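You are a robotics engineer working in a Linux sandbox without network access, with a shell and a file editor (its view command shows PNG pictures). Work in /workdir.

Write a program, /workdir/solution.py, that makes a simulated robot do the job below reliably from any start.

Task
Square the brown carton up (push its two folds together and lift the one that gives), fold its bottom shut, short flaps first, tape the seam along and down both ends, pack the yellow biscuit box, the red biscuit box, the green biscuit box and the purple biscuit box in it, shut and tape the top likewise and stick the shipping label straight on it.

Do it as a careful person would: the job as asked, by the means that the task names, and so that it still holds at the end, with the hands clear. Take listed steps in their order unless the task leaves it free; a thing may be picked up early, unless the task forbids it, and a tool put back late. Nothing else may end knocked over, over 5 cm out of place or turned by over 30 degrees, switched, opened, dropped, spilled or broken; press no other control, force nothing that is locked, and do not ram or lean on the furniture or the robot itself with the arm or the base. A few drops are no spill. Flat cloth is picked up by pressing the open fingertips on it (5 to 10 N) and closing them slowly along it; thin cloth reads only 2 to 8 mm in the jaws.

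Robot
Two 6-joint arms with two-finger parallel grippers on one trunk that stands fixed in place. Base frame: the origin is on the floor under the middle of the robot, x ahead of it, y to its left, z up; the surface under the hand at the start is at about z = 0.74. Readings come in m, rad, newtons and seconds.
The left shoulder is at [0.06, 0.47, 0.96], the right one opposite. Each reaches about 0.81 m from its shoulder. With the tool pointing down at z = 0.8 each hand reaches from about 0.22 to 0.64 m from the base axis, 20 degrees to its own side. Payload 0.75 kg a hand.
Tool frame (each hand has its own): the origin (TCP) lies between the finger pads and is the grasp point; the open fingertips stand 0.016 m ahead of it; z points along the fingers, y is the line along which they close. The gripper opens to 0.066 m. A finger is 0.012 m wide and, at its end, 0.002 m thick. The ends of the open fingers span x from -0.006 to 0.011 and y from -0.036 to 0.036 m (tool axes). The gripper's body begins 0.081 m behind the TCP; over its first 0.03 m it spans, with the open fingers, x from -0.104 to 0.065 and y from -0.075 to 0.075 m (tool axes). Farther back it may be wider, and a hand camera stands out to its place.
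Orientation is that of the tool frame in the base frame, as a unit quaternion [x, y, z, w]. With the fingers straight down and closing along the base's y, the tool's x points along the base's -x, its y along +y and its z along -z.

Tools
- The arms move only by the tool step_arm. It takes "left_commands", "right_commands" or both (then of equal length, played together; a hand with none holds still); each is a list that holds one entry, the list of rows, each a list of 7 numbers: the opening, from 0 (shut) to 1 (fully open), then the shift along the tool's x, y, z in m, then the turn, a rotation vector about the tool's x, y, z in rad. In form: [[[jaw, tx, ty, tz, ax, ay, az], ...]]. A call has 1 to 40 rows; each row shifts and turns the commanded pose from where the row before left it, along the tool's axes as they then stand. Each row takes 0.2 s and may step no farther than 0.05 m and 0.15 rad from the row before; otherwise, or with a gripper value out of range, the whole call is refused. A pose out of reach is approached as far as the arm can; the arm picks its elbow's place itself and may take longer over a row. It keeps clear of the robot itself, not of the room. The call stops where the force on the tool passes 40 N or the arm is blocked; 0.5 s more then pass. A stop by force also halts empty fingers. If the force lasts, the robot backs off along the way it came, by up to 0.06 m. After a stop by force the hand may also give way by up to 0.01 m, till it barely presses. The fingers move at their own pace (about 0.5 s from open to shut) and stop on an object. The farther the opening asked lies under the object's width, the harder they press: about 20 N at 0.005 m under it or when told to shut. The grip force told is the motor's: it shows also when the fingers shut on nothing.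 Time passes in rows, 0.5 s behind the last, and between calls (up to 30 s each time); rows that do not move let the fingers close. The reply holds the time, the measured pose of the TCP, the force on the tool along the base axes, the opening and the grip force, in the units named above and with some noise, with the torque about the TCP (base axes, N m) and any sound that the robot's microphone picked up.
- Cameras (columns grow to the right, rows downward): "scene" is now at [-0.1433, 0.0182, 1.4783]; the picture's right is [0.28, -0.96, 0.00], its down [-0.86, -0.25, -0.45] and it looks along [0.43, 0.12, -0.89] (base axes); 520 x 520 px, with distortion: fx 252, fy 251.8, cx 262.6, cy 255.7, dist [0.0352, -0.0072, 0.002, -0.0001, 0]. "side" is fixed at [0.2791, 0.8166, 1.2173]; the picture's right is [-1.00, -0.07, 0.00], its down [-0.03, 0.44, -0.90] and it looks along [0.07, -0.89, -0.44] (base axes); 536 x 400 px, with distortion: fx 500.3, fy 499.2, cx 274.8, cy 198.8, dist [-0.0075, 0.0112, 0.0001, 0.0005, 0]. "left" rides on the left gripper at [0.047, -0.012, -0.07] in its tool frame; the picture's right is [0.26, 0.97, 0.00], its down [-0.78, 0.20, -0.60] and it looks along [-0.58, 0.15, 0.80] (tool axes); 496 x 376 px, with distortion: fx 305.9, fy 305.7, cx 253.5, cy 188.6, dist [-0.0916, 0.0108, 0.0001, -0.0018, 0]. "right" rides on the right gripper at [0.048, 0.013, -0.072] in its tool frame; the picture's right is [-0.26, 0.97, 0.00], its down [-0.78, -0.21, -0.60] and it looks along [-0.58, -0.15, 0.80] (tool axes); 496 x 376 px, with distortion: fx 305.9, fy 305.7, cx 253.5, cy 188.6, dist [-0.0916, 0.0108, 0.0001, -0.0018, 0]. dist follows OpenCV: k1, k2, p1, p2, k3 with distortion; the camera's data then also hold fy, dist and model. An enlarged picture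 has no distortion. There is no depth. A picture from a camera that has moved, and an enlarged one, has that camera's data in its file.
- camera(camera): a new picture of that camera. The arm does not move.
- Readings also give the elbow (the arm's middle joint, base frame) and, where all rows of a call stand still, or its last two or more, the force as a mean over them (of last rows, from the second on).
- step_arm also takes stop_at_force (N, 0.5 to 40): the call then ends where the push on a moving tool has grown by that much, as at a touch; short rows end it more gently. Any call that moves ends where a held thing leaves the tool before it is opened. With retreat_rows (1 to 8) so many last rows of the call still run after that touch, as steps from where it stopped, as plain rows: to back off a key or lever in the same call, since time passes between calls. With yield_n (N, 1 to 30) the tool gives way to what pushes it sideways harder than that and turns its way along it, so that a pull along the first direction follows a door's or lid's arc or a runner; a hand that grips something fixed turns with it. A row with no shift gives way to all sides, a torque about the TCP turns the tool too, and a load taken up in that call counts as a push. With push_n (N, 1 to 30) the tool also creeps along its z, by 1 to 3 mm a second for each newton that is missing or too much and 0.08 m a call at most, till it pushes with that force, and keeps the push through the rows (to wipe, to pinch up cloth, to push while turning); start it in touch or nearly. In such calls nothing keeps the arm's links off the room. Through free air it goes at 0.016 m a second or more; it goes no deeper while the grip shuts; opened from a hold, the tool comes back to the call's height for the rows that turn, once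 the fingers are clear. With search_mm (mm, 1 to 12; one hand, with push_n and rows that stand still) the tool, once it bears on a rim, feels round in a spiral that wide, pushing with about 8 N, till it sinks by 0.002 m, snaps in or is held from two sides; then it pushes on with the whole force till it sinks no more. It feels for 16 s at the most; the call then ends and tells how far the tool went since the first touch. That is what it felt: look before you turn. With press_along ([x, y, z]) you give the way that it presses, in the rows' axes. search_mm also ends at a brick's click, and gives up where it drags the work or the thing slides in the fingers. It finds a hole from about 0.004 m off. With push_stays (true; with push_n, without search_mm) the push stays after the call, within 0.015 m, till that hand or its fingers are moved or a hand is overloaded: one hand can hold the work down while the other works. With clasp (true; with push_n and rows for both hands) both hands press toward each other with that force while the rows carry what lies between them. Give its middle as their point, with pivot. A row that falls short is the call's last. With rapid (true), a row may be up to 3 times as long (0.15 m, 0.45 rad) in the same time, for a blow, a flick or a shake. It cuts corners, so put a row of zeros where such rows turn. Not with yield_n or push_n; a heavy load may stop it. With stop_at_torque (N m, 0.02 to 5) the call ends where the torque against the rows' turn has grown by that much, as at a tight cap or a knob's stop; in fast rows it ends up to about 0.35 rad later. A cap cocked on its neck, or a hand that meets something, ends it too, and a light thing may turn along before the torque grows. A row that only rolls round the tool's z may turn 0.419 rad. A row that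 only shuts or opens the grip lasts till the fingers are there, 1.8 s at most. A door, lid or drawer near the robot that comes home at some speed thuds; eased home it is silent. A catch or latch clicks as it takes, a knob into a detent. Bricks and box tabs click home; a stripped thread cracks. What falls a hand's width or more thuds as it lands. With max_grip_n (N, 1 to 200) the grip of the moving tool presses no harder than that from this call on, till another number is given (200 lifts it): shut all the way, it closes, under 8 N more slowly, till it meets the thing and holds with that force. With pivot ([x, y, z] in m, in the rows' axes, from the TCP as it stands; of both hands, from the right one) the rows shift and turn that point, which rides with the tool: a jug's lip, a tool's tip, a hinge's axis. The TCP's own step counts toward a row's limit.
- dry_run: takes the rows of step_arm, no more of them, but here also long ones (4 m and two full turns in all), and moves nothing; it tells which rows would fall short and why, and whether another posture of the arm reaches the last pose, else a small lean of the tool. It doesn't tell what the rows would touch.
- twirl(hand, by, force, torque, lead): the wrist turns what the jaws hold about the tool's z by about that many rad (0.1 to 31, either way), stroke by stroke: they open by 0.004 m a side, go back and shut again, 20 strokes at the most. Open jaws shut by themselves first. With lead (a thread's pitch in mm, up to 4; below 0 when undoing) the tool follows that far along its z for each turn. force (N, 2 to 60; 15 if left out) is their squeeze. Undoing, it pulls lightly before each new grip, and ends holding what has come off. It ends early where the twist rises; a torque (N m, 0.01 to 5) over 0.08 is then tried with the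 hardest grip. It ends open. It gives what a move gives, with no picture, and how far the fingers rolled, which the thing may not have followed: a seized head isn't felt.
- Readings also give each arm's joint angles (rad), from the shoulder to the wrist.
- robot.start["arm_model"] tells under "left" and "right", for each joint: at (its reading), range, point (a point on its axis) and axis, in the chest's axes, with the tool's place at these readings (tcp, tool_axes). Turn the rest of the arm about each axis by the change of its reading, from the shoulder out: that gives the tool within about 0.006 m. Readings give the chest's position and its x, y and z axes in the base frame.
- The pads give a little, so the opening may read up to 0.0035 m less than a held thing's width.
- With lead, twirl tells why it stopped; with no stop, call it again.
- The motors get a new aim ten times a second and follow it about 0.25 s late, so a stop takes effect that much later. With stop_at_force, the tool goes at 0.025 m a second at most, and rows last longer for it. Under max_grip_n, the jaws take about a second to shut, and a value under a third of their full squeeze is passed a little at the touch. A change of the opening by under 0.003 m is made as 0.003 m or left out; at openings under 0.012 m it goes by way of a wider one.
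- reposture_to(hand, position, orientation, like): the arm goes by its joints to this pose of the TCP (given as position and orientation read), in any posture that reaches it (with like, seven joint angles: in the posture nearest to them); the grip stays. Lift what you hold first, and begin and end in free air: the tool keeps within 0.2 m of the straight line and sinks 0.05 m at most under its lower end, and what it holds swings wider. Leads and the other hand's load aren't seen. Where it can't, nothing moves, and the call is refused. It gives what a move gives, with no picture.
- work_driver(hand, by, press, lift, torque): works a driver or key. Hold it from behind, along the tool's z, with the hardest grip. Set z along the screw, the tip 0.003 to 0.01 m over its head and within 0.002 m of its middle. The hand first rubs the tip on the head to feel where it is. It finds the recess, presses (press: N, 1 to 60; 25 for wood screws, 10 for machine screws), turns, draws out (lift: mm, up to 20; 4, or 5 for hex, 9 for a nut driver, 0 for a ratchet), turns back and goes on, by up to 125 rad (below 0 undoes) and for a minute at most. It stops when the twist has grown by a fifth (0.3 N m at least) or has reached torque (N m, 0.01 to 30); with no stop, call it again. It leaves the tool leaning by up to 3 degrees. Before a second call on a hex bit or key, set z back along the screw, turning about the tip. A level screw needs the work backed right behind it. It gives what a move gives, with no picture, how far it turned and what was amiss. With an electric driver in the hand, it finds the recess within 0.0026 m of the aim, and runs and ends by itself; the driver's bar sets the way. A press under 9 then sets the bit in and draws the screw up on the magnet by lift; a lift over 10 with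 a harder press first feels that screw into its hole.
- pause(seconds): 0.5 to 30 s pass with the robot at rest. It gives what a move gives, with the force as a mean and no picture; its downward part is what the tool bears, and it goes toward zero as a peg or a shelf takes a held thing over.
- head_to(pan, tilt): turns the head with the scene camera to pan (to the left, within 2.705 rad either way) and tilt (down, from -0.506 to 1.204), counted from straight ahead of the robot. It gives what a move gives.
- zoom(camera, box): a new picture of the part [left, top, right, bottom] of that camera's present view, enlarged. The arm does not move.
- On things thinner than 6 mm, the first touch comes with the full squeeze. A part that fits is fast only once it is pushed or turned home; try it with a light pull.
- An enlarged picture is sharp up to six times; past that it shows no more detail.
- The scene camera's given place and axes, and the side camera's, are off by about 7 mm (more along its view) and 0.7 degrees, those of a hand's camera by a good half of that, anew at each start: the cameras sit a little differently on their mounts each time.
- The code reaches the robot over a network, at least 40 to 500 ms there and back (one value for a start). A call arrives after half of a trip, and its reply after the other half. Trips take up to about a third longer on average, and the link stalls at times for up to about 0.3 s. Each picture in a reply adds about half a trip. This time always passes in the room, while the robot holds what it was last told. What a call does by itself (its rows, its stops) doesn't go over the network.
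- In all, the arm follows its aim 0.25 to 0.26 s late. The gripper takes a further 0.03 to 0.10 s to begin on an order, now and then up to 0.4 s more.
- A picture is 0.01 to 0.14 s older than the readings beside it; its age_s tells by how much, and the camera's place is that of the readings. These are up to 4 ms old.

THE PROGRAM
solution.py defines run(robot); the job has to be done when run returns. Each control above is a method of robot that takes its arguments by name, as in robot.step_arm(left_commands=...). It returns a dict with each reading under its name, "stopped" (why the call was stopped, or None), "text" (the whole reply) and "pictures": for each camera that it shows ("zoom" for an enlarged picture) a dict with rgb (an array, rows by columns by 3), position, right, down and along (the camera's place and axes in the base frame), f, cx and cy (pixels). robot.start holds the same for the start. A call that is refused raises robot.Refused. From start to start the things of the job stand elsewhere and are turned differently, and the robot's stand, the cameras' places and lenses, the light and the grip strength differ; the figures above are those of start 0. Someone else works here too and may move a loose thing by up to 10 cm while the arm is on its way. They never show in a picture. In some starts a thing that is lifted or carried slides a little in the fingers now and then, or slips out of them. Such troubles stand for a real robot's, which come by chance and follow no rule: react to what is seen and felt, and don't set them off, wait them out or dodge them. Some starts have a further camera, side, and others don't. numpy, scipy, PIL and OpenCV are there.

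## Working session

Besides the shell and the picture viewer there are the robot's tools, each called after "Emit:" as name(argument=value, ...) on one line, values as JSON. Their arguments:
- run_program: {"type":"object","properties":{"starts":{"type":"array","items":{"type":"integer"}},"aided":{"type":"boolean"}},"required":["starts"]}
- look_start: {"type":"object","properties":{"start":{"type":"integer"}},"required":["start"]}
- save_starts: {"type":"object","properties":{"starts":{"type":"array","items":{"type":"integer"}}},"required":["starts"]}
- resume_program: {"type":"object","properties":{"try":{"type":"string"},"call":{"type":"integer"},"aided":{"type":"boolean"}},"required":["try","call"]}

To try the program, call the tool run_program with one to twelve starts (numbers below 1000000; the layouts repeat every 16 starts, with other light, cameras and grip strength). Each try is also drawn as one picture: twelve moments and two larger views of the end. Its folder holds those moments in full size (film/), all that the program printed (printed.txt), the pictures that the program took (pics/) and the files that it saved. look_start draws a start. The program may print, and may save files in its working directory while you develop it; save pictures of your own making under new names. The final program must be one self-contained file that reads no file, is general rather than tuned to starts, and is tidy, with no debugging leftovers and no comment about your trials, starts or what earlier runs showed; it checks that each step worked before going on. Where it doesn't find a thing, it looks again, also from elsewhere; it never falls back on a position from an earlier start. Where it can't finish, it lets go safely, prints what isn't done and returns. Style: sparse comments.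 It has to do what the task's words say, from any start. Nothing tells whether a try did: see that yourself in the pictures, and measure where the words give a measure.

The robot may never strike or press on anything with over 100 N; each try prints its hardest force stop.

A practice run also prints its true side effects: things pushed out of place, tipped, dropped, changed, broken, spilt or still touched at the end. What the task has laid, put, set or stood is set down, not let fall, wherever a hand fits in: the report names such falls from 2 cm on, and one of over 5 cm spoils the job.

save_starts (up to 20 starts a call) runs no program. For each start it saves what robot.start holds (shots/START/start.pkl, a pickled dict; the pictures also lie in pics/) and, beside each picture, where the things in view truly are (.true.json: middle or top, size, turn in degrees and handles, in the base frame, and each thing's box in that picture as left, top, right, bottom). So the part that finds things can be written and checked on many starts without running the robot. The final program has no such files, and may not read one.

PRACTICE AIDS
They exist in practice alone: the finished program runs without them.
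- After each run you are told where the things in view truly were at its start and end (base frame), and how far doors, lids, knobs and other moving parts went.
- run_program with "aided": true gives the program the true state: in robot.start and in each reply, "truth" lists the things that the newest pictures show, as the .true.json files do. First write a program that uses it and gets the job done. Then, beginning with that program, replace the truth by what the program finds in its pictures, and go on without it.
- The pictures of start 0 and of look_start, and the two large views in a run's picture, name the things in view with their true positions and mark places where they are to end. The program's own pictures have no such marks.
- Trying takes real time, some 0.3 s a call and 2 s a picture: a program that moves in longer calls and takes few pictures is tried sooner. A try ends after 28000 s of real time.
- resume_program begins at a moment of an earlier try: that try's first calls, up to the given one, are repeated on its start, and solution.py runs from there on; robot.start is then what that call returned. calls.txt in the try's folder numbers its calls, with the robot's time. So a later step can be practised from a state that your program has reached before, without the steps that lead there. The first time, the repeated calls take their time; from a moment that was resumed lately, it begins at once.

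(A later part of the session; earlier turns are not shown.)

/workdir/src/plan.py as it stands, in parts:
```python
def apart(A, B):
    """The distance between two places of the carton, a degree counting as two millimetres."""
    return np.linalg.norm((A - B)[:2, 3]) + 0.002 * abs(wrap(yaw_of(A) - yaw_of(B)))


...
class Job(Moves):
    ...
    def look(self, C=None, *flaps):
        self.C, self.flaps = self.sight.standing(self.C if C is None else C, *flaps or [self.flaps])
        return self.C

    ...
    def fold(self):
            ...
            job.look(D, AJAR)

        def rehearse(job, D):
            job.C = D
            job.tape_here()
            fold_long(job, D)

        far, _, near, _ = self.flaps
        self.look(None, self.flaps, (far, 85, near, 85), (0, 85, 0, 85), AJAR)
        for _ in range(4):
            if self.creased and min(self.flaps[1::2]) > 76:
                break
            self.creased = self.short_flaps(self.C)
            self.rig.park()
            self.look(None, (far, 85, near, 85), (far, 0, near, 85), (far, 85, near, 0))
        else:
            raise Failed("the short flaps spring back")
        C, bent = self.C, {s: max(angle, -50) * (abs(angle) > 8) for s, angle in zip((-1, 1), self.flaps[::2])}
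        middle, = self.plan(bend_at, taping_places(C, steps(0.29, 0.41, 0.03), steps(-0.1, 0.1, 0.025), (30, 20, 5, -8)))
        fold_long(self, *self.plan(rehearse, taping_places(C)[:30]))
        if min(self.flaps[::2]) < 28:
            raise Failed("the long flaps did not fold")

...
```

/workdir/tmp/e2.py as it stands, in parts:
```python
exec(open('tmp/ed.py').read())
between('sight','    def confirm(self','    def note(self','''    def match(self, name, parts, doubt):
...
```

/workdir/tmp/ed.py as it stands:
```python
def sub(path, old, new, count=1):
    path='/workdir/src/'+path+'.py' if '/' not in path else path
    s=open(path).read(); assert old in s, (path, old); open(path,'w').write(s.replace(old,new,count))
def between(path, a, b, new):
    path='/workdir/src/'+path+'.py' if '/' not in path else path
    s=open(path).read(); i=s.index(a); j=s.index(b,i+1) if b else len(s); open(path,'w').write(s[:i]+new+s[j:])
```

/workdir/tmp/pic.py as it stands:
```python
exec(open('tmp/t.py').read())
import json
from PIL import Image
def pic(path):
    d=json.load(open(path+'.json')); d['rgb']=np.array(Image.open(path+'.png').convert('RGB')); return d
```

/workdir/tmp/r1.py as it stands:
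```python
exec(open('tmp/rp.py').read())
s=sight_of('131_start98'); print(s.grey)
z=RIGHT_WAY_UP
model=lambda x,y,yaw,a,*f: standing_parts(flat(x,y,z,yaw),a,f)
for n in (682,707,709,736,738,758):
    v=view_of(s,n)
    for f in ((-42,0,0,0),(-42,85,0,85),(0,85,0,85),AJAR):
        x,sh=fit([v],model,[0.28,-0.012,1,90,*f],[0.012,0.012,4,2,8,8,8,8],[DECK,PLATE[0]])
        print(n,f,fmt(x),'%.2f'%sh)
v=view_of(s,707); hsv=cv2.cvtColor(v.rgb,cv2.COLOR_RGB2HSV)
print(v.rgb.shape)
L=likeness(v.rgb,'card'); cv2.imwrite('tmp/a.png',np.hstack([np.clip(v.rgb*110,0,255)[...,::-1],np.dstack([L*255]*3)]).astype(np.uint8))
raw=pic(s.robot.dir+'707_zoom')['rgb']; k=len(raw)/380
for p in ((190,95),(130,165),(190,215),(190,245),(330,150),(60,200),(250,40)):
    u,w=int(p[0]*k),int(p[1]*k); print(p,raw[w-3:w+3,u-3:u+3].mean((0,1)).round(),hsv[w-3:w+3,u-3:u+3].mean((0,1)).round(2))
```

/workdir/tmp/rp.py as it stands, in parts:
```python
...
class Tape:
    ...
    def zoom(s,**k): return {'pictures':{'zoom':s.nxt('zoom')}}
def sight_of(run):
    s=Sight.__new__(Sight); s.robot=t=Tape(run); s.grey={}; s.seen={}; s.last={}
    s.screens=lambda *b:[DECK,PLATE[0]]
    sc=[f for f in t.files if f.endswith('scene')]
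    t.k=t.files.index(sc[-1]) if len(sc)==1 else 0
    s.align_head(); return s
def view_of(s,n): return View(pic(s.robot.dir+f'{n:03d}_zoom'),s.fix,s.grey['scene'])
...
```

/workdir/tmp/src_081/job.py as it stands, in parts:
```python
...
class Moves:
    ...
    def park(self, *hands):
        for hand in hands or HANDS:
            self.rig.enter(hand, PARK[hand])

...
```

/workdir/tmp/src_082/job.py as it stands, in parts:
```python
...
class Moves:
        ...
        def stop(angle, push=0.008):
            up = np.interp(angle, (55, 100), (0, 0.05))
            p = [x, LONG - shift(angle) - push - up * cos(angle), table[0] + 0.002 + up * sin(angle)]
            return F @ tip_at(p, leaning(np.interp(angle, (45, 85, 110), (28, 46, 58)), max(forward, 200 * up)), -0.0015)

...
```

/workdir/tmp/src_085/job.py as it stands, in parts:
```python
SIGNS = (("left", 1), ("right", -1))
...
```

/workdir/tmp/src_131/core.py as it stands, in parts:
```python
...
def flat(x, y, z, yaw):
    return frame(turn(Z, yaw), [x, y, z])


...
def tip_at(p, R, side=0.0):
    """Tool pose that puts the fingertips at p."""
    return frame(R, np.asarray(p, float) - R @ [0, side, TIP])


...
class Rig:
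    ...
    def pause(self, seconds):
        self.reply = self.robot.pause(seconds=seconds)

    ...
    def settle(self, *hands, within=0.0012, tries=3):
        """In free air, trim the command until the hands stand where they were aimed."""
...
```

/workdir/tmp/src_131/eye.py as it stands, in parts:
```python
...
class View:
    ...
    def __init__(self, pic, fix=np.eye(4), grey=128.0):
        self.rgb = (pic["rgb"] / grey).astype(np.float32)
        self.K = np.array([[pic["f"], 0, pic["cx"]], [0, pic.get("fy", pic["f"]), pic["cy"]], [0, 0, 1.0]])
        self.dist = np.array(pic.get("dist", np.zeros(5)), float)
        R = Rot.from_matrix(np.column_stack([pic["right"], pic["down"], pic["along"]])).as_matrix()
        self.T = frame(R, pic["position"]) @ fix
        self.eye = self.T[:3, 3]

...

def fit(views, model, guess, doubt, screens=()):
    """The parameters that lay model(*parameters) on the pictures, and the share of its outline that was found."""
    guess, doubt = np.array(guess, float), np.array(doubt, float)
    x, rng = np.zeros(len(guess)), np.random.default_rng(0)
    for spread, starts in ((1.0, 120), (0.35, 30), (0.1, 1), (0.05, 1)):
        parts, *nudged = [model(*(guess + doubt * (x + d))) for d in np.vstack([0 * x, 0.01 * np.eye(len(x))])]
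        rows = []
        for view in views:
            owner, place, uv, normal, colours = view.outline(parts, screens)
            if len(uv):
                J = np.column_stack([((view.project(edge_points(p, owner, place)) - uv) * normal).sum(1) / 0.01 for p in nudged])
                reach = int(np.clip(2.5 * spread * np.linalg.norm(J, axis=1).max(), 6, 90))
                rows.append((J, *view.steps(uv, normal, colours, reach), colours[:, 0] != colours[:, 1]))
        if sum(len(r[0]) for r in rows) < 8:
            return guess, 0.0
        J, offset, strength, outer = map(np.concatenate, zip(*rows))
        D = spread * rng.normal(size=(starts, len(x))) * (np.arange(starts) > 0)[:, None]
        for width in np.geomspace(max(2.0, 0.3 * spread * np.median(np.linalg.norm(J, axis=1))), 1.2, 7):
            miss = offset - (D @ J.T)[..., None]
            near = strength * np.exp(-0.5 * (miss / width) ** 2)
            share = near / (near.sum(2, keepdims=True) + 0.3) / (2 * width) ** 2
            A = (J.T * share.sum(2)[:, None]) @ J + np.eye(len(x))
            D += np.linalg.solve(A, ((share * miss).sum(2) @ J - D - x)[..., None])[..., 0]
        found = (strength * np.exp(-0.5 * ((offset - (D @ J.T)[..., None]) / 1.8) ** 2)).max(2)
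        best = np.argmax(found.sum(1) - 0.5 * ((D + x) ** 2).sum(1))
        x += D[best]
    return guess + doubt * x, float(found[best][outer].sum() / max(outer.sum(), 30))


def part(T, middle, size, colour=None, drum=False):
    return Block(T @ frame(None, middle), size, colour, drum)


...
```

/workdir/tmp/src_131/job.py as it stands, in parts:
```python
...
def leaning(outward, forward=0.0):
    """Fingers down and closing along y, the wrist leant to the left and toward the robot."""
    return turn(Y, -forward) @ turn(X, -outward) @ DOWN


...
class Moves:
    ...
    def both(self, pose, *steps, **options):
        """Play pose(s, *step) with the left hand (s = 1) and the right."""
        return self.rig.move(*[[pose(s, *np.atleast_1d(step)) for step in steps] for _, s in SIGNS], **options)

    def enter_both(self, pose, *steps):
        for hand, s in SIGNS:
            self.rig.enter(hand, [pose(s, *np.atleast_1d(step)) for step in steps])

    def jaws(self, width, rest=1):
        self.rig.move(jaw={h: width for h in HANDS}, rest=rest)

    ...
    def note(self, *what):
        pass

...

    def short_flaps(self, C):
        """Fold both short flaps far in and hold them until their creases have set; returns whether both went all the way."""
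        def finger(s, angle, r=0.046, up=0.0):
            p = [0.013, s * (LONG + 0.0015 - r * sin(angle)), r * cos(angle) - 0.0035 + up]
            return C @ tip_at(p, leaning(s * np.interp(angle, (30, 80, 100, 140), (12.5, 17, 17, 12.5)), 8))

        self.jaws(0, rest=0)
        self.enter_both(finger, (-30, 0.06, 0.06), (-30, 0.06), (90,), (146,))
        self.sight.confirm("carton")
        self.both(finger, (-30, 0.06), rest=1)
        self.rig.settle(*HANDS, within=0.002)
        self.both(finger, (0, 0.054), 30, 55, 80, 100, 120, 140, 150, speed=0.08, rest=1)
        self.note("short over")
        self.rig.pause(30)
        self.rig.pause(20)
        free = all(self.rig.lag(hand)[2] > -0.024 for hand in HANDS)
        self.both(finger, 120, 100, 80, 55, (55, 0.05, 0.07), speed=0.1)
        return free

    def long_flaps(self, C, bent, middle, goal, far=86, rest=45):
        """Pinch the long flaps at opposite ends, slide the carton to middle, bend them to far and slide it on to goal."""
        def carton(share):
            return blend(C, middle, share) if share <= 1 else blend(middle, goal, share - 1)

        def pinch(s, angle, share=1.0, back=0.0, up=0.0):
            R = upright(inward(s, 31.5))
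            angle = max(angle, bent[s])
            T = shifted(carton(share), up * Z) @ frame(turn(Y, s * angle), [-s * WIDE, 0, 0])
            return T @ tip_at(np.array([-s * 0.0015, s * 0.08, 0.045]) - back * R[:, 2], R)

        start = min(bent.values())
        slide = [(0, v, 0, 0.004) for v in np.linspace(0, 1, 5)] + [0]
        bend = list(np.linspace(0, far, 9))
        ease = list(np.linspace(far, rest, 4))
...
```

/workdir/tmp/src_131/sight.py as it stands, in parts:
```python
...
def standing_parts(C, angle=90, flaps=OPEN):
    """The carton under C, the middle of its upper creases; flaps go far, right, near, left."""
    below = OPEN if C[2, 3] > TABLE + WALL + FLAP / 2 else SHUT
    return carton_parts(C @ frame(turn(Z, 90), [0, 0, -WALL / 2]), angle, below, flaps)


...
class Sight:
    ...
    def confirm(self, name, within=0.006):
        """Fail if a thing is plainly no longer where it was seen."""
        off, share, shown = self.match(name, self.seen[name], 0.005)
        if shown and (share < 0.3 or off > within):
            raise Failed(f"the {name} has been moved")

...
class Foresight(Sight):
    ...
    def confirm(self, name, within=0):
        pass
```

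View /workdir/tmp/m.png

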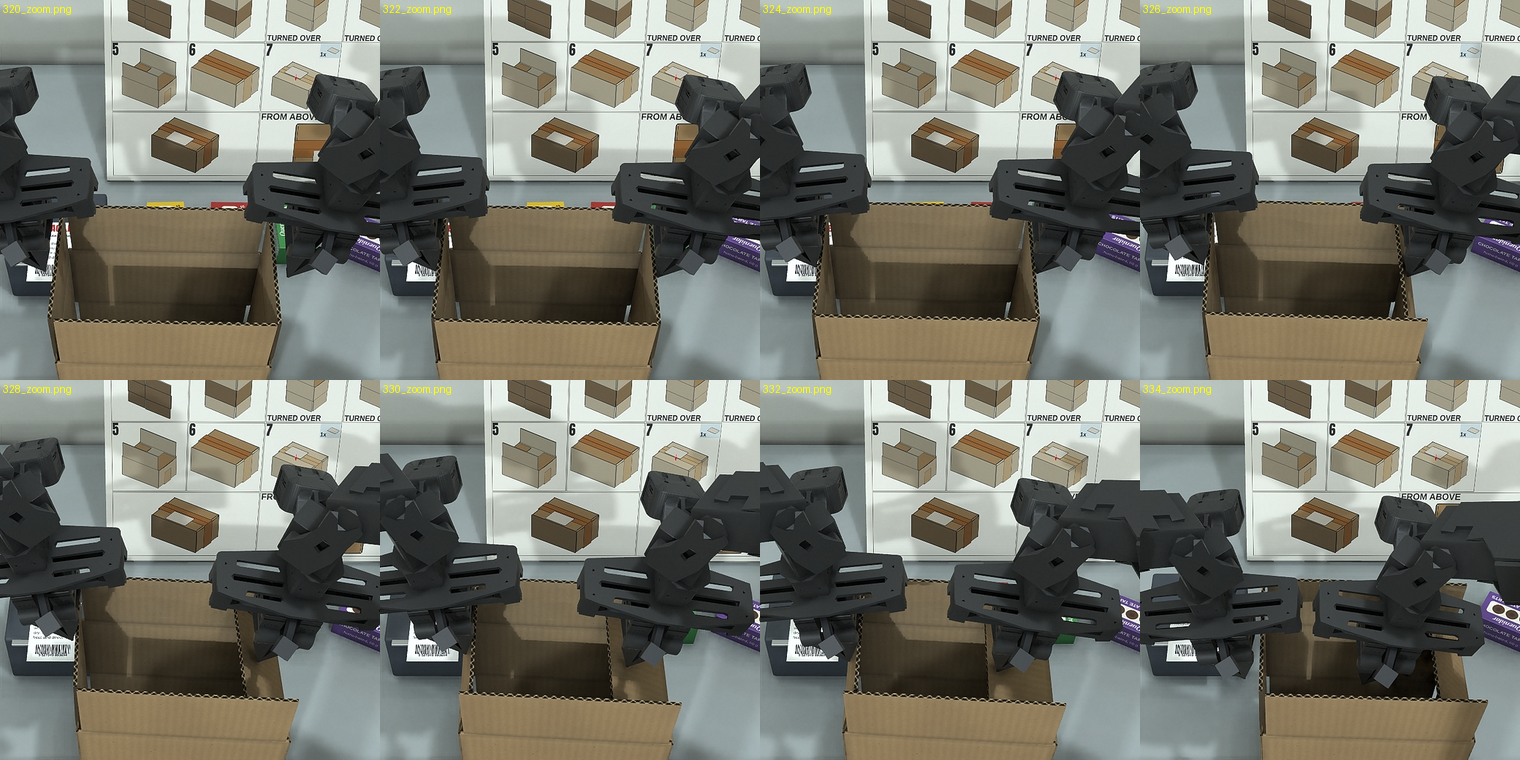

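```bash
cd /workdir
cat > tmp/e1.py <<'EOF'
exec(open('tmp/ed.py').read())
sub('eye','''        self.rgb = (pic["rgb"] / grey).astype(np.float32)
''','''        self.rgb = (pic["rgb"] / grey).astype(np.float32)
        # Overexposed red is restored from the hue of card or, where there is little blue, of yellow.
        full = pic["rgb"][..., 0] > 249
        r, g, b = self.rgb[full].T
        self.rgb[full, 0] = np.maximum(r, b + (g - b) * np.interp(b / (g + 0.01), (0.4, 0.55), (1.2, 1.9)))
''')
EOF
python3 tmp/e1.py; cat tmp/ld.py | head -20; python3 tmp/r1.py | head -25
cat > tmp/r2.py <<'EOF'
import glob, numpy as np
from PIL import Image
for d in sorted(glob.glob('runs/131_*')+glob.glob('runs/123_*')+glob.glob('runs/114_*')+glob.glob('runs/127_*')+glob.glob('runs/111_*')):
    fs=sorted(glob.glob(d+'/pics/*zoom.png'))
    if not fs: continue
    out=[]
    ims=[np.array(Image.open(f).convert('RGB'))[::4,::4].astype(int) for f in fs[20::9]]
    c=np.array([[( (im[...,k]>249)&(im[...,2]<0.8*im[...,1]) ).mean() for k in range(2)]+[(im[...,k]>249).mean() for k in range(3)] for im in ims]).max(0)
    print(d[5:],np.round(100*c).astype(int), np.median(np.concatenate([im.reshape(-1,3) for im in ims]),0).astype(int), end=' | ')
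EOF
python3 tmp/r2.py
```

```text
import pickle,sys,types
src=''.join(open(f'/workdir/src/{n}.py').read() for n in ('core','room','eye','sight','job','plan') if __import__('os').path.exists(f'/workdir/src/{n}.py'))
m=types.ModuleType('<run_path>'); m.sys=sys; exec(src,m.__dict__); sys.modules['<run_path>']=m
globals().update({k:v for k,v in m.__dict__.items() if not k.startswith('__')})
np.set_printoptions(precision=3,suppress=True,linewidth=200)
def cp(n): return pickle.load(open('/workdir/runs/'+n,'rb'))
class Fake:
    """Ideal robot for offline reach checks."""
    class Refused(Exception): pass
    def __init__(self, start):
        self.start=dict(start); self.s=dict(start); self.s['stopped']=None; self.s['text']=''; self.n=0; self.rows=0; self.rig=None; self.trace=[]
    def step_arm(self, **kw):
        self.n+=1
        for h in HANDS:
            g=DECK.gap(hand_points(self.rig.arms[h].goal,self.rig.arms[h].jaw))
            if g<0.018: print('deck gap',self.n,h,round(g,3),self.rig.arms[h].goal[:3,3],self.rig.arms[h].goal[:3,2],self.rig.arms[h].goal[:3,0])
        self.rows+=max(len(v[0]) for k,v in kw.items() if k.endswith('commands'))
        for h in HANDS:
            self.s[h+'_opening']=0.049; a=self.rig.arms[h]; self.s[h+'_position']=a.goal[:3,3]; self.s[h+'_orientation']=Rot.from_matrix(a.goal[:3,:3]).as_quat(); self.s[h+'_joint angles']=np.insert(a.q,2,0)
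        return dict(self.s)
{'scene': array([188.077, 159.619, 138.979], dtype=float32)}
682 (-42, 0, 0, 0) [  0.281  -0.009   1.677  89.693 -46.485   0.011  -4.682   0.141] 0.83
682 (-42, 85, 0, 85) [  0.282  -0.009   1.784  89.914 -46.048  86.233  -5.041  86.005] 0.63
682 (0, 85, 0, 85) [  0.282  -0.009   1.639  89.637 -37.106  85.994  -5.389  87.143] 0.57
682 (42, 85, 42, 85) [ 0.278 -0.005  1.729 86.346 34.893 72.978 37.335 74.854] 0.33
707 (-42, 0, 0, 0) [  0.281  -0.009   1.723  89.701 -46.017  14.792  -2.024  10.037] 0.88
707 (-42, 85, 0, 85) [  0.281  -0.009   1.734  89.763 -46.507  79.02   -1.908  79.072] 0.86
707 (0, 85, 0, 85) [  0.281  -0.009   1.655  89.629 -37.353  79.772  -1.947  79.163] 0.84
707 (42, 85, 42, 85) [ 0.278 -0.009  1.649 89.793 34.828 80.31  43.602 76.698] 0.48
709 (-42, 0, 0, 0) [  0.281  -0.009   1.704  89.651 -45.574  14.173  -2.121  10.133] 0.87
709 (-42, 85, 0, 85) [  0.281  -0.009   1.661  89.704 -46.662  80.727  -1.938  79.467] 0.86
709 (0, 85, 0, 85) [  0.281  -0.009   1.621  89.631 -37.581  80.897  -2.221  78.473] 0.84
709 (42, 85, 42, 85) [ 0.278 -0.009  1.61  89.602 34.933 79.162 39.856 77.139] 0.49
736 (-42, 0, 0, 0) [  0.285  -0.01    2.873  89.651 -46.996  15.371  -3.449   9.247] 0.87
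736 (-42, 85, 0, 85) [  0.285  -0.01    2.903  89.712 -46.469  78.76   -3.549  78.585] 0.86
736 (0, 85, 0, 85) [  0.285  -0.01    2.738  89.764 -33.313  79.164  -3.912  81.23 ] 0.78
736 (42, 85, 42, 85) [ 0.281 -0.01   3.119 89.917 34.844 79.638 42.264 77.054] 0.50
738 (-42, 0, 0, 0) [  0.285  -0.01    2.9    89.627 -47.304  15.386  -3.599   9.467] 0.87
738 (-42, 85, 0, 85) [  0.284  -0.01    2.904  89.748 -45.992  79.51   -3.519  78.485] 0.86
738 (0, 85, 0, 85) [  0.285  -0.01    2.648  89.678 -33.086  79.818  -3.679  78.414] 0.78
738 (42, 85, 42, 85) [ 0.281 -0.01   2.991 89.753 35.073 78.896 40.206 76.562] 0.49
758 (-42, 0, 0, 0) [  0.285  -0.01    2.882  89.614 -47.359  15.497  -3.567   9.301] 0.87
758 (-42, 85, 0, 85) [  0.285  -0.01    2.946  89.772 -46.425  78.83   -3.573  81.924] 0.86
758 (0, 85, 0, 85) [  0.285  -0.01    2.717  89.686 -34.578  79.339  -3.829  81.233] 0.79
758 (42, 85, 42, 85) [ 0.281 -0.01   2.997 89.742 34.834 79.465 39.228 78.028] 0.51
111_start48 [0 0 2 1 0] [154 142 114] | 111_start49 [ 4  1 12 11  3] [176 160 126] | 111_start50 [23  2 28 24 19] [195 180 156] | 111_start51 [ 1  0 11  8  3] [166 154 122] | 111_start53 [0 0 0 0 0] [134 118  89] | 111_start54 [ 1  1 17 13  5] [171 160 136] | 111_start55 [ 9  1 24 21 16] [193 178 153] | 111_start56 [4 0 6 4 3] [147 141 123] | 111_start58 [0 0 0 0 0] [139 124 107] | 111_start59 [0 0 0 0 0] [149 134 101] | 111_start61 [1 0 4 5 5] [158 159 148] | 111_start63 [ 4  0 14  6  3] [179 162 133] | 114_start64 [2 0 7 0 0] [178 152 119] | 114_start65 [2 0 7 5 3] [162 150 120] | 114_start66 [0 0 0 0 2] [152 160 153] | 114_start68 [0 0 0 0 0] [157 143 126] | 114_start69 [1 0 5 8 7] [161 155 143] | 114_start70 [ 4  0 10  5  3] [180 173 152] | 114_start72 [0 0 0 0 0] [143 138 127] | 114_start73 [1 0 2 1 1] [158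 155 138] | 114_start75 [4 0 9 9 4] [174 171 142] | 114_start76 [1 0 4 0 0] [177 160 132] | 114_start78 [0 0 3 3 3] [167 157 149] | 114_start79 [ 4  1 14 11  1] [184 173 131] | 123_start80 [0 0 0 0 0] [156 152 143] | 123_start81 [1 1 8 4 2] [177 162 138] | 123_start83 [ 1  1 12  8  4] [182 171 149] | 123_start84 [ 1  1 12  5  3] [183 165 133] | 123_start86 [0 0 5 2 0] [154 139 106] | 123_start87 [1 0 6 7 3] [171 164 143] | 123_start89 [0 0 3 2 2] [156 152 139] | 123_start90 [1 0 3 2 2] [171 161 138] | 123_start91 [0 0 0 0 0] [138 125  95] | 123_start93 [2 0 5 1 0] [151 144 136] | 123_start94 [0 0 1 5 7] [159 160 137] | 123_start95 [1 0 6 6 1] [158 143 111] | 127_start27 [1 0 5 0 0] [164 146 114] | 127_start70 [ 4  0 11  6  3] [166 160 137] | 127_start73 [1 0 5 5 5] [161 163 153] | 127_start80 [0 0 0 0 0] [150 146 123] | 127_start81 [3 0 8 3 1] [174 160 128] | 127_start83 [ 1  1 12  7  5] [173 169 160] | 127_start84 [ 1  0 13  4  1] [190 168 139] | 127_start86 [0 0 5 1 0] [156 140 103] | 127_start94 [0 0 1 4 6] [149 156 149] | 127_start95 [3 0 6 5 3] [163 152 124] | 131_start100 [0 0 0 0 0] [145 142 123] | 131_start101 [1 0 9 9 8] [153 144 111] | 131_start102 [0 0 0 0 0] [162 147 112] | 131_start103 [ 1  0 13  6  1] [167 149 117] | 131_start104 [ 2  0 23  6  1] [190 168 136] | 131_start105 [1 0 9 9 4] [170 165 145] | 131_start106 [3 0 9 3 0] [169 158 133] | 131_start107 [4 1 9 4 4] [170 155 121] | 131_start96 [0 0 3 0 0] [159 146 120] | 131_start97 [ 1  1 15 19 15] [179 178 159] | 131_start98 [22  0 46  1  0] [207 161 131] | 131_start99 [0 0 0 3 3] [154 157 138] | 
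```

```bash
cd /workdir; cat > tmp/r3.py <<'EOF'
exec(open('tmp/rp.py').read())
import inspect
code=open('src/eye.py').read(); code=code[code.index('def fit('):code.index('def part(')]
exec(code.replace('def fit(','def fit2(').replace('float(found[best][outer].sum() / max(outer.sum(), 30))','(found[best][outer].mean(), found[best].mean(), found[best].sum()-0.4*len(outer))'))
def show(s,n,z,xy,far,hyps=((0,0),(85,85),(0,85),(85,0),(35,0))):
    v=view_of(s,n); model=lambda x,y,yaw,a,*f: standing_parts(flat(x,y,z,yaw),a,f)
    print(n,end=' ')
    for r,l in hyps:
        x,sh=fit2([v],model,[*xy,90,far,r,0,l],[0.012,0.012,4,2,8,8,8,8],[DECK,PLATE[0]])
        print('[%d %d %d %d] %.2f %.2f %3.0f |'%(*np.round(x[4:]),*sh),end=' ')
    print()
s=sight_of('131_start98')
for n in (682,707,736): show(s,n,RIGHT_WAY_UP,(0.281,-0.01,1),-42)
s=sight_of('131_start101')
show(s,305,UPSIDE_DOWN,(0.293,-0.026,-1),0); show(s,297,UPSIDE_DOWN,(0.293,-0.026,-1),0)
show(s,325,UPSIDE_DOWN,(0.296,-0.115,-3),0)
for run in ('127_start27','127_start70','127_start80','127_start84','127_start94','127_start95'):
    s=sight_of(run); L=open(f'runs/{run}/log.txt').read().split('\n'); print(run)
    import re
    fl=sorted(glob.glob(f'runs/{run}/pics/*zoom.png')); vs=sorted(glob.glob(f'runs/{run}/v*_carton.jpg'))
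    calls=[l.split() for l in open(f'runs/{run}/calls.txt')]
    zooms=[int(c[0]) for c in calls if c[-1]=='zoom']; nums=sorted(int(os.path.basename(f)[:-9]) for f in fl)
    for k,l in enumerate(L):
        if 'short over' in l:
            for l2 in ([x for x in L[:k] if 'see carton' in x][-1],[x for x in L[k:] if 'see carton' in x][0]):
                c=int(l2.split()[0]); x=[float(a) for a in l2.split('[')[1].split(']')[0].split()]
                print('  ',l2.split(']')[1],end=' '); show(s,nums[zooms.index(c)],UPSIDE_DOWN if x[4]>-20 else RIGHT_WAY_UP,x[:3],x[4],((0,0),(85,85),(0,85),(85,0)))
EOF
python3 tmp/r3.py
```

```text
682 [-46 0 -3 0] 0.82 0.50  56 | [-46 86 -5 86] 0.63 0.42   7 | [-47 0 -5 86] 0.73 0.45  25 | [-46 86 -5 0] 0.73 0.47  33 | [-46 14 -5 0] 0.73 0.44  22 | 
707 [-46 15 -2 10] 0.88 0.46  31 | [-47 78 -2 79] 0.85 0.54  58 | [-46 15 -2 80] 0.87 0.50  46 | [-46 78 -2 10] 0.86 0.49  42 | [-46 38 -2 10] 0.86 0.47  34 | 
736 [-47 15 -4 9] 0.87 0.45  30 | [-46 79 -4 81] 0.86 0.54  61 | [-47 15 -4 80] 0.87 0.50  52 | [-47 79 -4 9] 0.87 0.48  42 | [-47 41 -4 9] 0.87 0.47  33 | 
305 [5 2 -1 0] 0.80 0.56  91 | [5 86 -2 87] 0.60 0.43  13 | [5 2 -2 85] 0.71 0.49  43 | [5 86 -2 0] 0.71 0.51  58 | [5 13 -2 0] 0.71 0.51  61 | 
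297 [4 2 -1 0] 0.81 0.57  93 | [5 87 -2 85] 0.61 0.43  12 | [5 2 -2 85] 0.71 0.49  43 | [4 87 -2 0] 0.71 0.51  58 | [4 13 -2 0] 0.72 0.51  59 | 
325 [4 21 -3 0] 0.78 0.50  51 | [4 87 -3 84] 0.73 0.48  35 | [4 15 -3 86] 0.69 0.45  25 | [4 87 -3 0] 0.80 0.54  63 | [4 35 -3 0] 0.79 0.57  79 | 
127_start27
127_start70
127_start80
127_start84
127_start94
127_start95
```

```bash
cd /workdir; for f in runs/127_start*/log.txt runs/111_start*/log.txt; do awk '/## step 3 .* try 0/{p=1} /## step 9 .* try 0/{p=1} /## step (4|10)/{p=0} p&&/see carton/{sub(/ *[0-9]+ see carton /,""); gsub(/ +/," "); if(n++%3<2) print}' $f | head -5 | python3 -c "
import sys
o=[]
for l in sys.stdin:
    x=[float(a) for a in l.split('[')[1].split(']')[0].split()]; o.append('%.3f [%.0f %.0f %.0f %.0f]%s'%(x[1],*x[4:],l.split(']')[1].split()[0]))
print(' | '.join(o))"; done
```

```text
-0.013 [2 1 -2 0]0.84 | -0.013 [2 80 -3 80]0.84 | -0.003 [-47 0 -3 -0]0.86 | -0.003 [-47 79 -2 78]0.88
-0.015 [3 -0 -2 1]0.78 | -0.017 [3 82 -3 81]0.82 | -0.010 [-50 0 -6 0]0.84 | -0.011 [-48 77 -5 79]0.86
-0.026 [1 1 -2 0]0.84 | -0.029 [2 81 -3 81]0.81
-0.007 [0 -0 -2 -0]0.81 | -0.009 [2 81 -3 81]0.80 | -0.029 [-48 -1 -2 -0]0.81 | -0.030 [-48 80 -2 81]0.84
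-0.006 [1 0 -2 0]0.83 | -0.006 [1 80 -2 81]0.84
-0.007 [1 -0 -2 -0]0.80 | -0.010 [2 82 -4 80]0.82 | -0.005 [-47 -0 -3 -0]0.82 | -0.005 [-47 78 -2 78]0.85
-0.007 [1 -0 -1 -0]0.79 | -0.008 [2 81 -2 81]0.81 | -0.024 [-44 1 -2 -0]0.84 | -0.024 [-44 79 -2 77]0.86
-0.021 [1 1 -2 0]0.83 | -0.022 [1 82 -3 79]0.84 | -0.008 [-48 1 -4 0]0.82 | -0.008 [-48 79 -2 78]0.86
-0.010 [2 0 -2 0]0.80 | -0.009 [3 82 -3 81]0.79 | -0.013 [-49 -0 -2 0]0.84 | -0.013 [-49 82 -2 78]0.86
-0.025 [1 -1 -1 1]0.83 | -0.026 [2 81 -2 80]0.83 | -0.013 [-47 -0 -2 -0]0.86 | -0.013 [-48 78 -2 78]0.88
-0.020 [1 -0 -3 -1]0.84 | -0.020 [2 82 -4 80]0.83 | -0.025 [-45 -0 -4 -1]0.80 | -0.025 [-46 79 -3 77]0.86
-0.023 [2 1 -1 0]0.82 | -0.024 [2 82 -2 79]0.82 | -0.005 [-47 0 -3 0]0.81 | -0.005 [-48 79 -2 76]0.85
-0.025 [1 0 -1 1]0.82 | -0.025 [2 81 -2 81]0.82 | -0.012 [-48 1 -2 0]0.81 | -0.012 [-48 78 -1 80]0.81
-0.007 [1 0 -2 0]0.83 | -0.011 [2 81 -4 80]0.82 | -0.009 [-49 -0 -2 -1]0.84 | -0.010 [-48 79 -2 78]0.82

-0.025 [1 -0 -3 -1]0.82 | -0.027 [2 81 -3 79]0.84 | -0.012 [-46 1 -5 -0]0.84 | -0.012 [-46 78 -5 78]0.87
-0.011 [0 -1 -1 1]0.82 | -0.011 [2 80 -3 81]0.85 | -0.005 [-45 0 -2 1]0.83 | -0.005 [-47 80 -2 77]0.80
-0.022 [2 1 -1 -1]0.80 | -0.023 [2 82 -2 80]0.79 | -0.007 [-48 -0 -2 -0]0.85 | -0.007 [-48 80 -1 78]0.85
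-0.008 [1 0 -1 -0]0.83 | -0.008 [2 81 -4 80]0.85 | -0.011 [-47 -1 -3 -1]0.85 | -0.012 [-47 79 -2 78]0.87
-0.029 [1 1 -1 -1]0.82 | -0.025 [1 82 -3 80]0.81 | -0.002 [-54 0 -4 -1]0.82 | -0.003 [-55 79 -3 79]0.79
-0.022 [1 -0 -2 0]0.83 | -0.024 [2 80 -4 81]0.84 | -0.028 [-50 0 -3 -0]0.85 | -0.028 [-47 78 -3 76]0.87
-0.025 [1 -1 -2 0]0.80 | -0.023 [2 82 -3 79]0.81 | -0.014 [-47 1 -3 -0]0.82 | -0.015 [-47 80 -2 77]0.87
```

```bash
cd /workdir; cat > tmp/e2.py <<'EOF'
exec(open('tmp/ed.py').read())
between('job','    def short_flaps(self, C):','    def long_flaps(','''    def short_flaps(self, C):
        """Fold both short flaps far in and hold them until their creases have set; returns whether both went all the way."""
        def finger(s, angle, r=0.046, up=0.0):
            p = [0.013, s * (LONG + 0.0015 - r * sin(angle)), r * cos(angle) - 0.0035 + up]
            return C @ tip_at(p, leaning(s * np.interp(angle, (30, 80, 100, 140), (12.5, 17, 17, 12.5)), 8))

        rig, outside = self.rig, (-30, 0.06)
        to_wall, stroke = [outside, (-110, 0.03), (-170, 0.012)], [outside, (0, 0.054), (30,), (55,), (80,), (100,)]
        self.jaws(0, rest=0)
        self.enter_both(finger, (*outside, 0.06), *to_wall, outside, (90,), (146,))
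        self.sight.confirm("carton")
        self.both(finger, outside, rest=1)
        rig.settle(*HANDS, within=0.002)
        # A stiff flap would push the light carton away, so each is first bent with the other hand as a stop.
        for hand, s in SIGNS:
            stop, bend = [finger(-s, *step) for step in to_wall], [finger(s, *step) for step in stroke]
            rig.go(OTHER[hand], stop, speed=0.08, rest=1)
            self.note("stop")
            rig.go(hand, bend[:3], speed=0.05, rest=1)
            self.note("begun")
            rig.go(hand, bend[3:], speed=0.05, rest=1)
            self.note("bent")
            rig.go(hand, bend[::-1], speed=0.1)
            rig.go(OTHER[hand], stop[::-1], speed=0.1)
        self.both(finger, *stroke[1:], 120, 140, 150, speed=0.08, rest=1)
        self.note("short over")
        rig.pause(30)
        rig.pause(20)
        free = all(rig.lag(hand)[2] > -0.024 for hand in HANDS)
        self.both(finger, 120, 100, 80, 55, (55, 0.05, 0.07), speed=0.1)
        return free

''')
sub('plan','''(0, 85, 0, 85), AJAR)
''','''(0, 85, 0, 85), (FLARED[0], 85, 0, 85), AJAR)
''')
sub('plan','''            self.creased = self.short_flaps(self.C)
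            self.rig.park()
            self.look(None, (far, 85, near, 85), (far, 0, near, 85), (far, 85, near, 0))
''','''            C, free = self.C, self.short_flaps(self.C)
            self.rig.park()
            self.look(None, (far, 85, near, 85), (far, 0, near, 85), (far, 85, near, 0))
            self.creased = free and apart(C, self.C) < 0.035
''')
EOF
python3 tmp/e2.py; cat tmp/ed.py; grep -n "def short_flaps" -A3 src/job.py | head; grep -n "def long_flaps" src/job.py; TO=3 timeout 500 python3 tmp/off.py 0 2 5 6 2>&1 | tail; ./B 'watch=True, tries=3, stop=4, trace=True'
```

```text
def sub(path, old, new, count=1):
    path='/workdir/src/'+path+'.py' if '/' not in path else path
    s=open(path).read(); assert old in s, (path, old); open(path,'w').write(s.replace(old,new,count))
def between(path, a, b, new):
    path='/workdir/src/'+path+'.py' if '/' not in path else path
    s=open(path).read(); i=s.index(a); j=s.index(b,i+1) if b else len(s); open(path,'w').write(s[:i]+new+s[j:])
377:    def short_flaps(self, C):
378-        """Fold both short flaps far in and hold them until their creases have set; returns whether both went all the way."""
379-        def finger(s, angle, r=0.046, up=0.0):
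380-            p = [0.013, s * (LONG + 0.0015 - r * sin(angle)), r * cos(angle) - 0.0035 + up]
409:    def long_flaps(self, C, bent, middle, goal, far=86, rest=45):
== 0 square_up 0.95 carton/roll red purple 30s | bottom_up 0.80 L/deck purple 0s | fold 1.00  purple 1s | 
== 2 square_up 1.00  red 5s | bottom_up 0.92 L/deck red 0s | fold 1.00  red 1s | 
== 5 square_up 0.65 L/table 9s | bottom_up 0.92 R/deck 0s | fold 1.00  1s | 
== 6 square_up 0.68 L/deck 11s | bottom_up 0.80 L/deck 0s | fold 1.00  1s | 
```

```bash
cd /workdir; sed -n 150,427p src/core.py
```

```text
    options = [near + wrap(q - near, 2 * np.pi) for q in postures(hand, T)]
    return min(options, key=lambda q: np.abs(q - near)[3:].sum(), default=None)


def pose_for(hand, q, faults=None):
    s = 1.0 if hand == "right" else -1.0
    base, zero, tool = faults or FAULTS[hand]
    head, lean, elbow, roll, pitch, spin = np.degrees(q + zero) * [s, 1, 1, s, 1, s]
    upper = turn(Z, head) @ turn(Y, lean)
    fore = upper @ turn(Y, elbow)
    R = fore @ turn(Z, roll) @ turn(Y, pitch) @ turn(Z, spin)
    return base @ frame(R, SHOULDER[hand] + upper @ [0.06, 0, 0.3] + FORE * fore[:, 2] + WRIST * R[:, 2]) @ tool


def yielding(hand, q, force):
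    """How far the joints' aim has to lead for the fingertips to push with this force."""
    tips = [at(pose_for(hand, q + d), [0, 0, TIP]) for d in np.vstack([np.zeros(6), 1e-4 * np.eye(6)])]
    return (np.array(tips[1:]) - tips[0]) @ force / (1e-4 * STIFFNESS)


def slack(q):
    return -1.0 if q is None else min((q - LIMITS[:, 0]).min(), (LIMITS[:, 1] - q).min())


def between(A, B, step=0.02, swing=0.1):
    n = max(np.linalg.norm(B[:3, 3] - A[:3, 3]) / step, np.linalg.norm(rotvec(A[:3, :3].T @ B[:3, :3])) / swing)
    n = max(1, int(np.ceil(n - 1e-6)))
    return [blend(A, B, (k + 1) / n) for k in range(n)]


def margin(hand, path, q):
    """How far a path stays from the joint limits and a straight wrist, and its last posture."""
    worst = 1.0
    for A, B in zip(path[:1] + path, path):
        for T in between(A, B, 0.03, 0.15):
            last, q = q, joints_for(hand, T, q)
            if q is None or worst < 0:
                return -1.0, last
            worst = min(worst, slack(q), abs(q[4]) - 0.12, 0.6 - np.abs(q - last).max())
    return worst, q


def best_posture(hand, path):
    """The posture to begin a path in, and the margin that it keeps."""
    rated = [(margin(hand, path, q)[0], q) for q in postures(hand, path[0])]
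    return max(rated, key=lambda r: min(r[0], 0.25) - 0.02 * abs(r[1][3]), default=(-1.0, None))


class Arm:
    """One arm's aim, and the lead that its command needs to overcome joint friction."""

    def __init__(self, hand):
        self.hand, self.jaw = hand, 1.0
        self.band = np.array([[-6, -18, -4, -6, -5, -6], [6, 6, 12, 6, 4, 6]]) * 1e-3

    def rebase(self, pose, q, told=None):
        self.goal, self.cmd = pose, told
        self.q, self.lead, self.push = q, np.zeros(6), np.zeros(3)

    def command(self, T, q=None, push=None):
        q = joints_for(self.hand, T, self.q) if q is None else q
        self.lead = np.clip(self.lead + 6 * (q - self.q), *self.band)
        self.push = self.push if push is None else push
        lead = self.lead + (yielding(self.hand, q, self.push) if self.push.any() else 0)
        last, self.goal, self.q, self.cmd = self.cmd, T, q, pose_for(self.hand, q + lead, FAULTLESS)
        D = inv(last) @ self.cmd
        over = max(np.linalg.norm(D[:3, 3]) / 0.0495, np.linalg.norm(rotvec(D[:3, :3])) / 0.1485)
        if over > 1:
            self.cmd = blend(last, self.cmd, 1 / over)
            D = inv(last) @ self.cmd
        return [float(v) for v in (self.jaw, *D[:3, 3], *rotvec(D[:3, :3]))]

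    def learn(self, measured, retry):
        miss = wrap(self.q - joints_for(self.hand, measured, self.q), 2 * np.pi)
        for j, e in enumerate(np.clip(miss, -0.02, 0.02)):
            for side in (0, 1):
                if abs(self.lead[j] - self.band[side, j]) < 5e-4:
                    self.band[side, j] += e * (0.9 if retry else 0.4)
                    self.band[1 - side, j] += 0.25 * e
                    break
            if self.band[1, j] - self.band[0, j] < 0.004:
                self.band[:, j] = self.band[:, j].mean() + np.array([-0.002, 0.002])
            if retry and abs(e) > (0.0012 if j < 3 else 0.003):
                self.lead[j] = self.band[int(e > 0), j]


class Rig:
    """The two arms, commanded by poses in the base frame."""

    floor = -0.6

    def __init__(self, robot):
        self.robot = robot
        self.reply, self.sounds, self.awake = robot.start, "", time.monotonic()
        self.room, self.in_the_way = {"deck": DECK}, set()
        self.load = {h: [] for h in HANDS}
        self.arms = {h: Arm(h) for h in HANDS}
        FAULTS.update(dict.fromkeys(HANDS, FAULTLESS))
        self.rebase(*HANDS)

    def told(self, hand):
        return frame(Rot.from_quat(self.reply[hand + "_orientation"]).as_matrix(), self.reply[hand + "_position"])

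    def pose(self, hand):
        q = self.joints(hand)
        return self.told(hand) @ inv(pose_for(hand, q, FAULTLESS)) @ pose_for(hand, q)

    def tip(self, hand):
        return at(self.pose(hand), [0, 0, TIP])

    def goal(self, hand):
        return self.arms[hand].goal

    def lag(self, hand):
        return at(self.goal(hand), [0, 0, TIP]) - self.tip(hand)

    def step(self, **commands):
        self.reply = self.robot.step_arm(**commands)
        self.sounds += "".join(line for line in self.reply["text"].split("\n") if line.startswith("heard"))

    def listen(self):
        """What has been heard since the last time."""
        sounds, self.sounds = self.sounds, ""
        return sounds

    def pause(self, seconds):
        self.reply = self.robot.pause(seconds=seconds)

    def keep_awake(self):
        """Keeps the link to the robot in use during long thought."""
        if time.monotonic() - self.awake > 60:
            self.pause(0.5)
            self.awake = time.monotonic()

    def joints(self, hand):
        return np.delete(np.array(self.reply[hand + "_joint angles"]), 2)

    def opening(self, hand):
        return self.reply[hand + "_opening"]

    def check_grip(self, hand, what, least, most):
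        if not least <= self.opening(hand) <= most:
            raise Failed(f"the {what} is not in the {hand} hand")

    def move(self, left=None, right=None, speed=0.2, spin=0.65, jaw=None, push=None, rest=0):
        """Play both hands through their poses together; jaw and push map a hand to its new opening and force."""
        paths = {h: list(np.reshape(p, (-1, 4, 4))) for h, p in zip(HANDS, (left, right)) if p is not None}
        for h, width in (jaw or {}).items():
            self.arms[h].jaw = width
        for h in [*(jaw or {}), *(push or {})]:
            paths.setdefault(h, [self.goal(h)])
        steps = {h: [self.goal(h)] for h in paths}
        for i in range(max(map(len, paths.values()))):
            ends = {h: (steps[h][-1], p[min(i, len(p) - 1)]) for h, p in paths.items()}
            n = max(max(np.linalg.norm(B[:3, 3] - A[:3, 3]) / min(0.2 * speed, 0.042),
                        np.linalg.norm(rotvec(A[:3, :3].T @ B[:3, :3])) / min(0.2 * spin, 0.135))
                    for A, B in ends.values())
            n = max(1, int(np.ceil(n - 1e-6)))
            for h, (A, B) in ends.items():
                steps[h] += [blend(A, B, (k + 1) / n) for k in range(n)]
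        pushes = {h: (self.arms[h].push, np.array((push or {}).get(h, self.arms[h].push), float)) for h in steps}
        rise = max(int(np.linalg.norm(b - a) / 4) + 1 for a, b in pushes.values())
        steps = {h: s[1:] + s[-1:] * (rise + 1 - len(s)) for h, s in steps.items()}
        pushes = {h: list(np.linspace(a, b, len(steps[h]) + 1)[1:]) + [b] * rest for h, (a, b) in pushes.items()}
        self.play({h: s + s[-1:] * rest for h, s in steps.items()}, pushes)

    def play(self, steps, pushes):
        for h, s in steps.items():
            q = self.arms[h].q
            for T in s:
                q = joints_for(h, T, q)
                if slack(q) < 0:
                    raise Failed(f"the {h} hand cannot reach {np.round(T[:3, 3], 2)}")
        for first in range(0, len(next(iter(steps.values()))), 40):
            rows = {h + "_commands": [[self.arms[h].command(T, push=f) for T, f in list(zip(s, pushes[h]))[first:first + 40]]]
                    for h, s in steps.items()}
            self.step(**rows)
            why = self.halted(steps)
            if why or max(np.linalg.norm(self.lag(h)) for h in steps) > 0.075:
                self.rebase(*(HANDS if self.reply["stopped"] else steps))
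                raise Failed(why or "a hand was held back")

    def go(self, hand, path=None, **options):
        for name in ("jaw", "push"):
            if name in options:
                options[name] = {hand: options[name]}
        self.move(**{hand: path}, **options)

    def enter(self, hand, path):
        """Through free air to the first pose of a path, in a posture that can follow all of it."""
        path = list(np.reshape(path, (-1, 4, 4)))
        arm = self.arms[hand]
        rated = [(margin(hand, path, q)[0], q) for q in postures(hand, path[0])]
        rated = sorted((r for r in rated if r[0] > 0), key=lambda r: 0.03 * np.abs(r[1] - arm.q).max() - min(r[0], 0.15))
        if not rated:
            raise Failed(f"the {hand} hand cannot follow its way from {np.round(path[0][:3, 3], 2)}")
        self.travel(hand, rated[0][1])

    def travel(self, hand, end):
        arm = self.arms[hand]
        shape = np.vstack([hand_points(frame(), max(arm.jaw, self.opening(hand) / 0.066)), *(b.points() for b in self.load[hand])])
        for _ in range(3):
            way = free_way(hand, arm.q, end, shape, [*self.room.values(), *self.blocks(OTHER[hand])])
            for first in range(0, len(way), 40):
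                rows = [arm.command(pose_for(hand, q), q) for q in way[first:first + 40]]
                self.step(**{hand + "_commands": [rows]})
                if self.halted([hand]) or np.abs(self.joints(hand) - arm.q).max() > 0.4:
                    break
            else:
                return
            self.rebase(*(HANDS if self.reply["stopped"] else [hand]))
            if abs(arm.q[4]) < 0.15 and not self.reply["stopped"]:
                self.bend_wrist(hand, 0.3 * np.sign(end[4]))
        raise Failed(f"the {hand} arm did not get to {np.round(pose_for(hand, end)[:3, 3], 2)}")

    def bend_wrist(self, hand, pitch):
        """Rows can fall short at a straight wrist; a move by the joints gets past it."""
        q = self.joints(hand)
        q[4] = pitch
        T = pose_for(hand, q, FAULTLESS)
        with suppress(self.robot.Refused):
            self.reply = self.robot.reposture_to(hand=hand, position=T[:3, 3].tolist(), like=np.insert(q, 2, 0).tolist(),
                                                 orientation=Rot.from_matrix(T[:3, :3]).as_quat().tolist())
        self.rebase(hand)

    def parked(self, hand):
        return np.allclose(self.goal(hand), PARK[hand], atol=0.05)

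    def park(self, *hands):
        for hand in hands or HANDS:
            if not self.parked(hand):
                self.enter(hand, PARK[hand])

    def rate(self, value, what):
        """Announce how much room a move leaves."""

    def fits(self, block):
        """Announce where the carton is about to be."""
        self.room["carton"] = block

    def blocks(self, hand):
        """The room that a hand takes up, with its forearm and its load."""
        arm = self.arms[hand]
        return [*carried(arm.goal, HAND + self.load[hand]), forearm(hand, arm.q)]

    def halted(self, hands):
        """Why the last call did not end as planned, or None."""
        short = [h for h in hands if f"{h} hand out of reach" in self.reply["text"]]
        return self.reply["stopped"] or (f"the {short[0]} hand fell short" if short else None)

    def rebase(self, *hands):
        """Make the measured poses the commanded ones, here as on the robot."""
        for h in hands:
            self.arms[h].rebase(self.pose(h), self.joints(h), self.told(h))

    def settle(self, *hands, within=0.0012, tries=3):
        """In free air, trim the command until the hands stand where they were aimed."""
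        for n in range(tries + 1):
            off = [h for h in hands if np.linalg.norm(self.lag(h)) > within]
            if not off or n == tries:
                break
            for h in off:
                self.arms[h].learn(self.pose(h), retry=True)
            self.move(**{h: self.goal(h) for h in off}, rest=1)

    def feel(self, *hands):
        """Lower the hands in small steps until each bears on something."""
        free = {h: self.lag(h)[2] for h in hands}
        for _ in range(14):
            going = [h for h in hands if free[h] - self.lag(h)[2] < 0.003]
            if not going:
                return
            self.move(**{h: shifted(self.goal(h), -0.0015 * Z) for h in going}, rest=1)
        raise Failed("the fingers met nothing")

    def place(self, left=None, right=None, within=0.0012, **options):
        self.move(left, right, rest=1, **options)
        self.settle(*[h for h, p in zip(HANDS, (left, right)) if p is not None], within=within)
```

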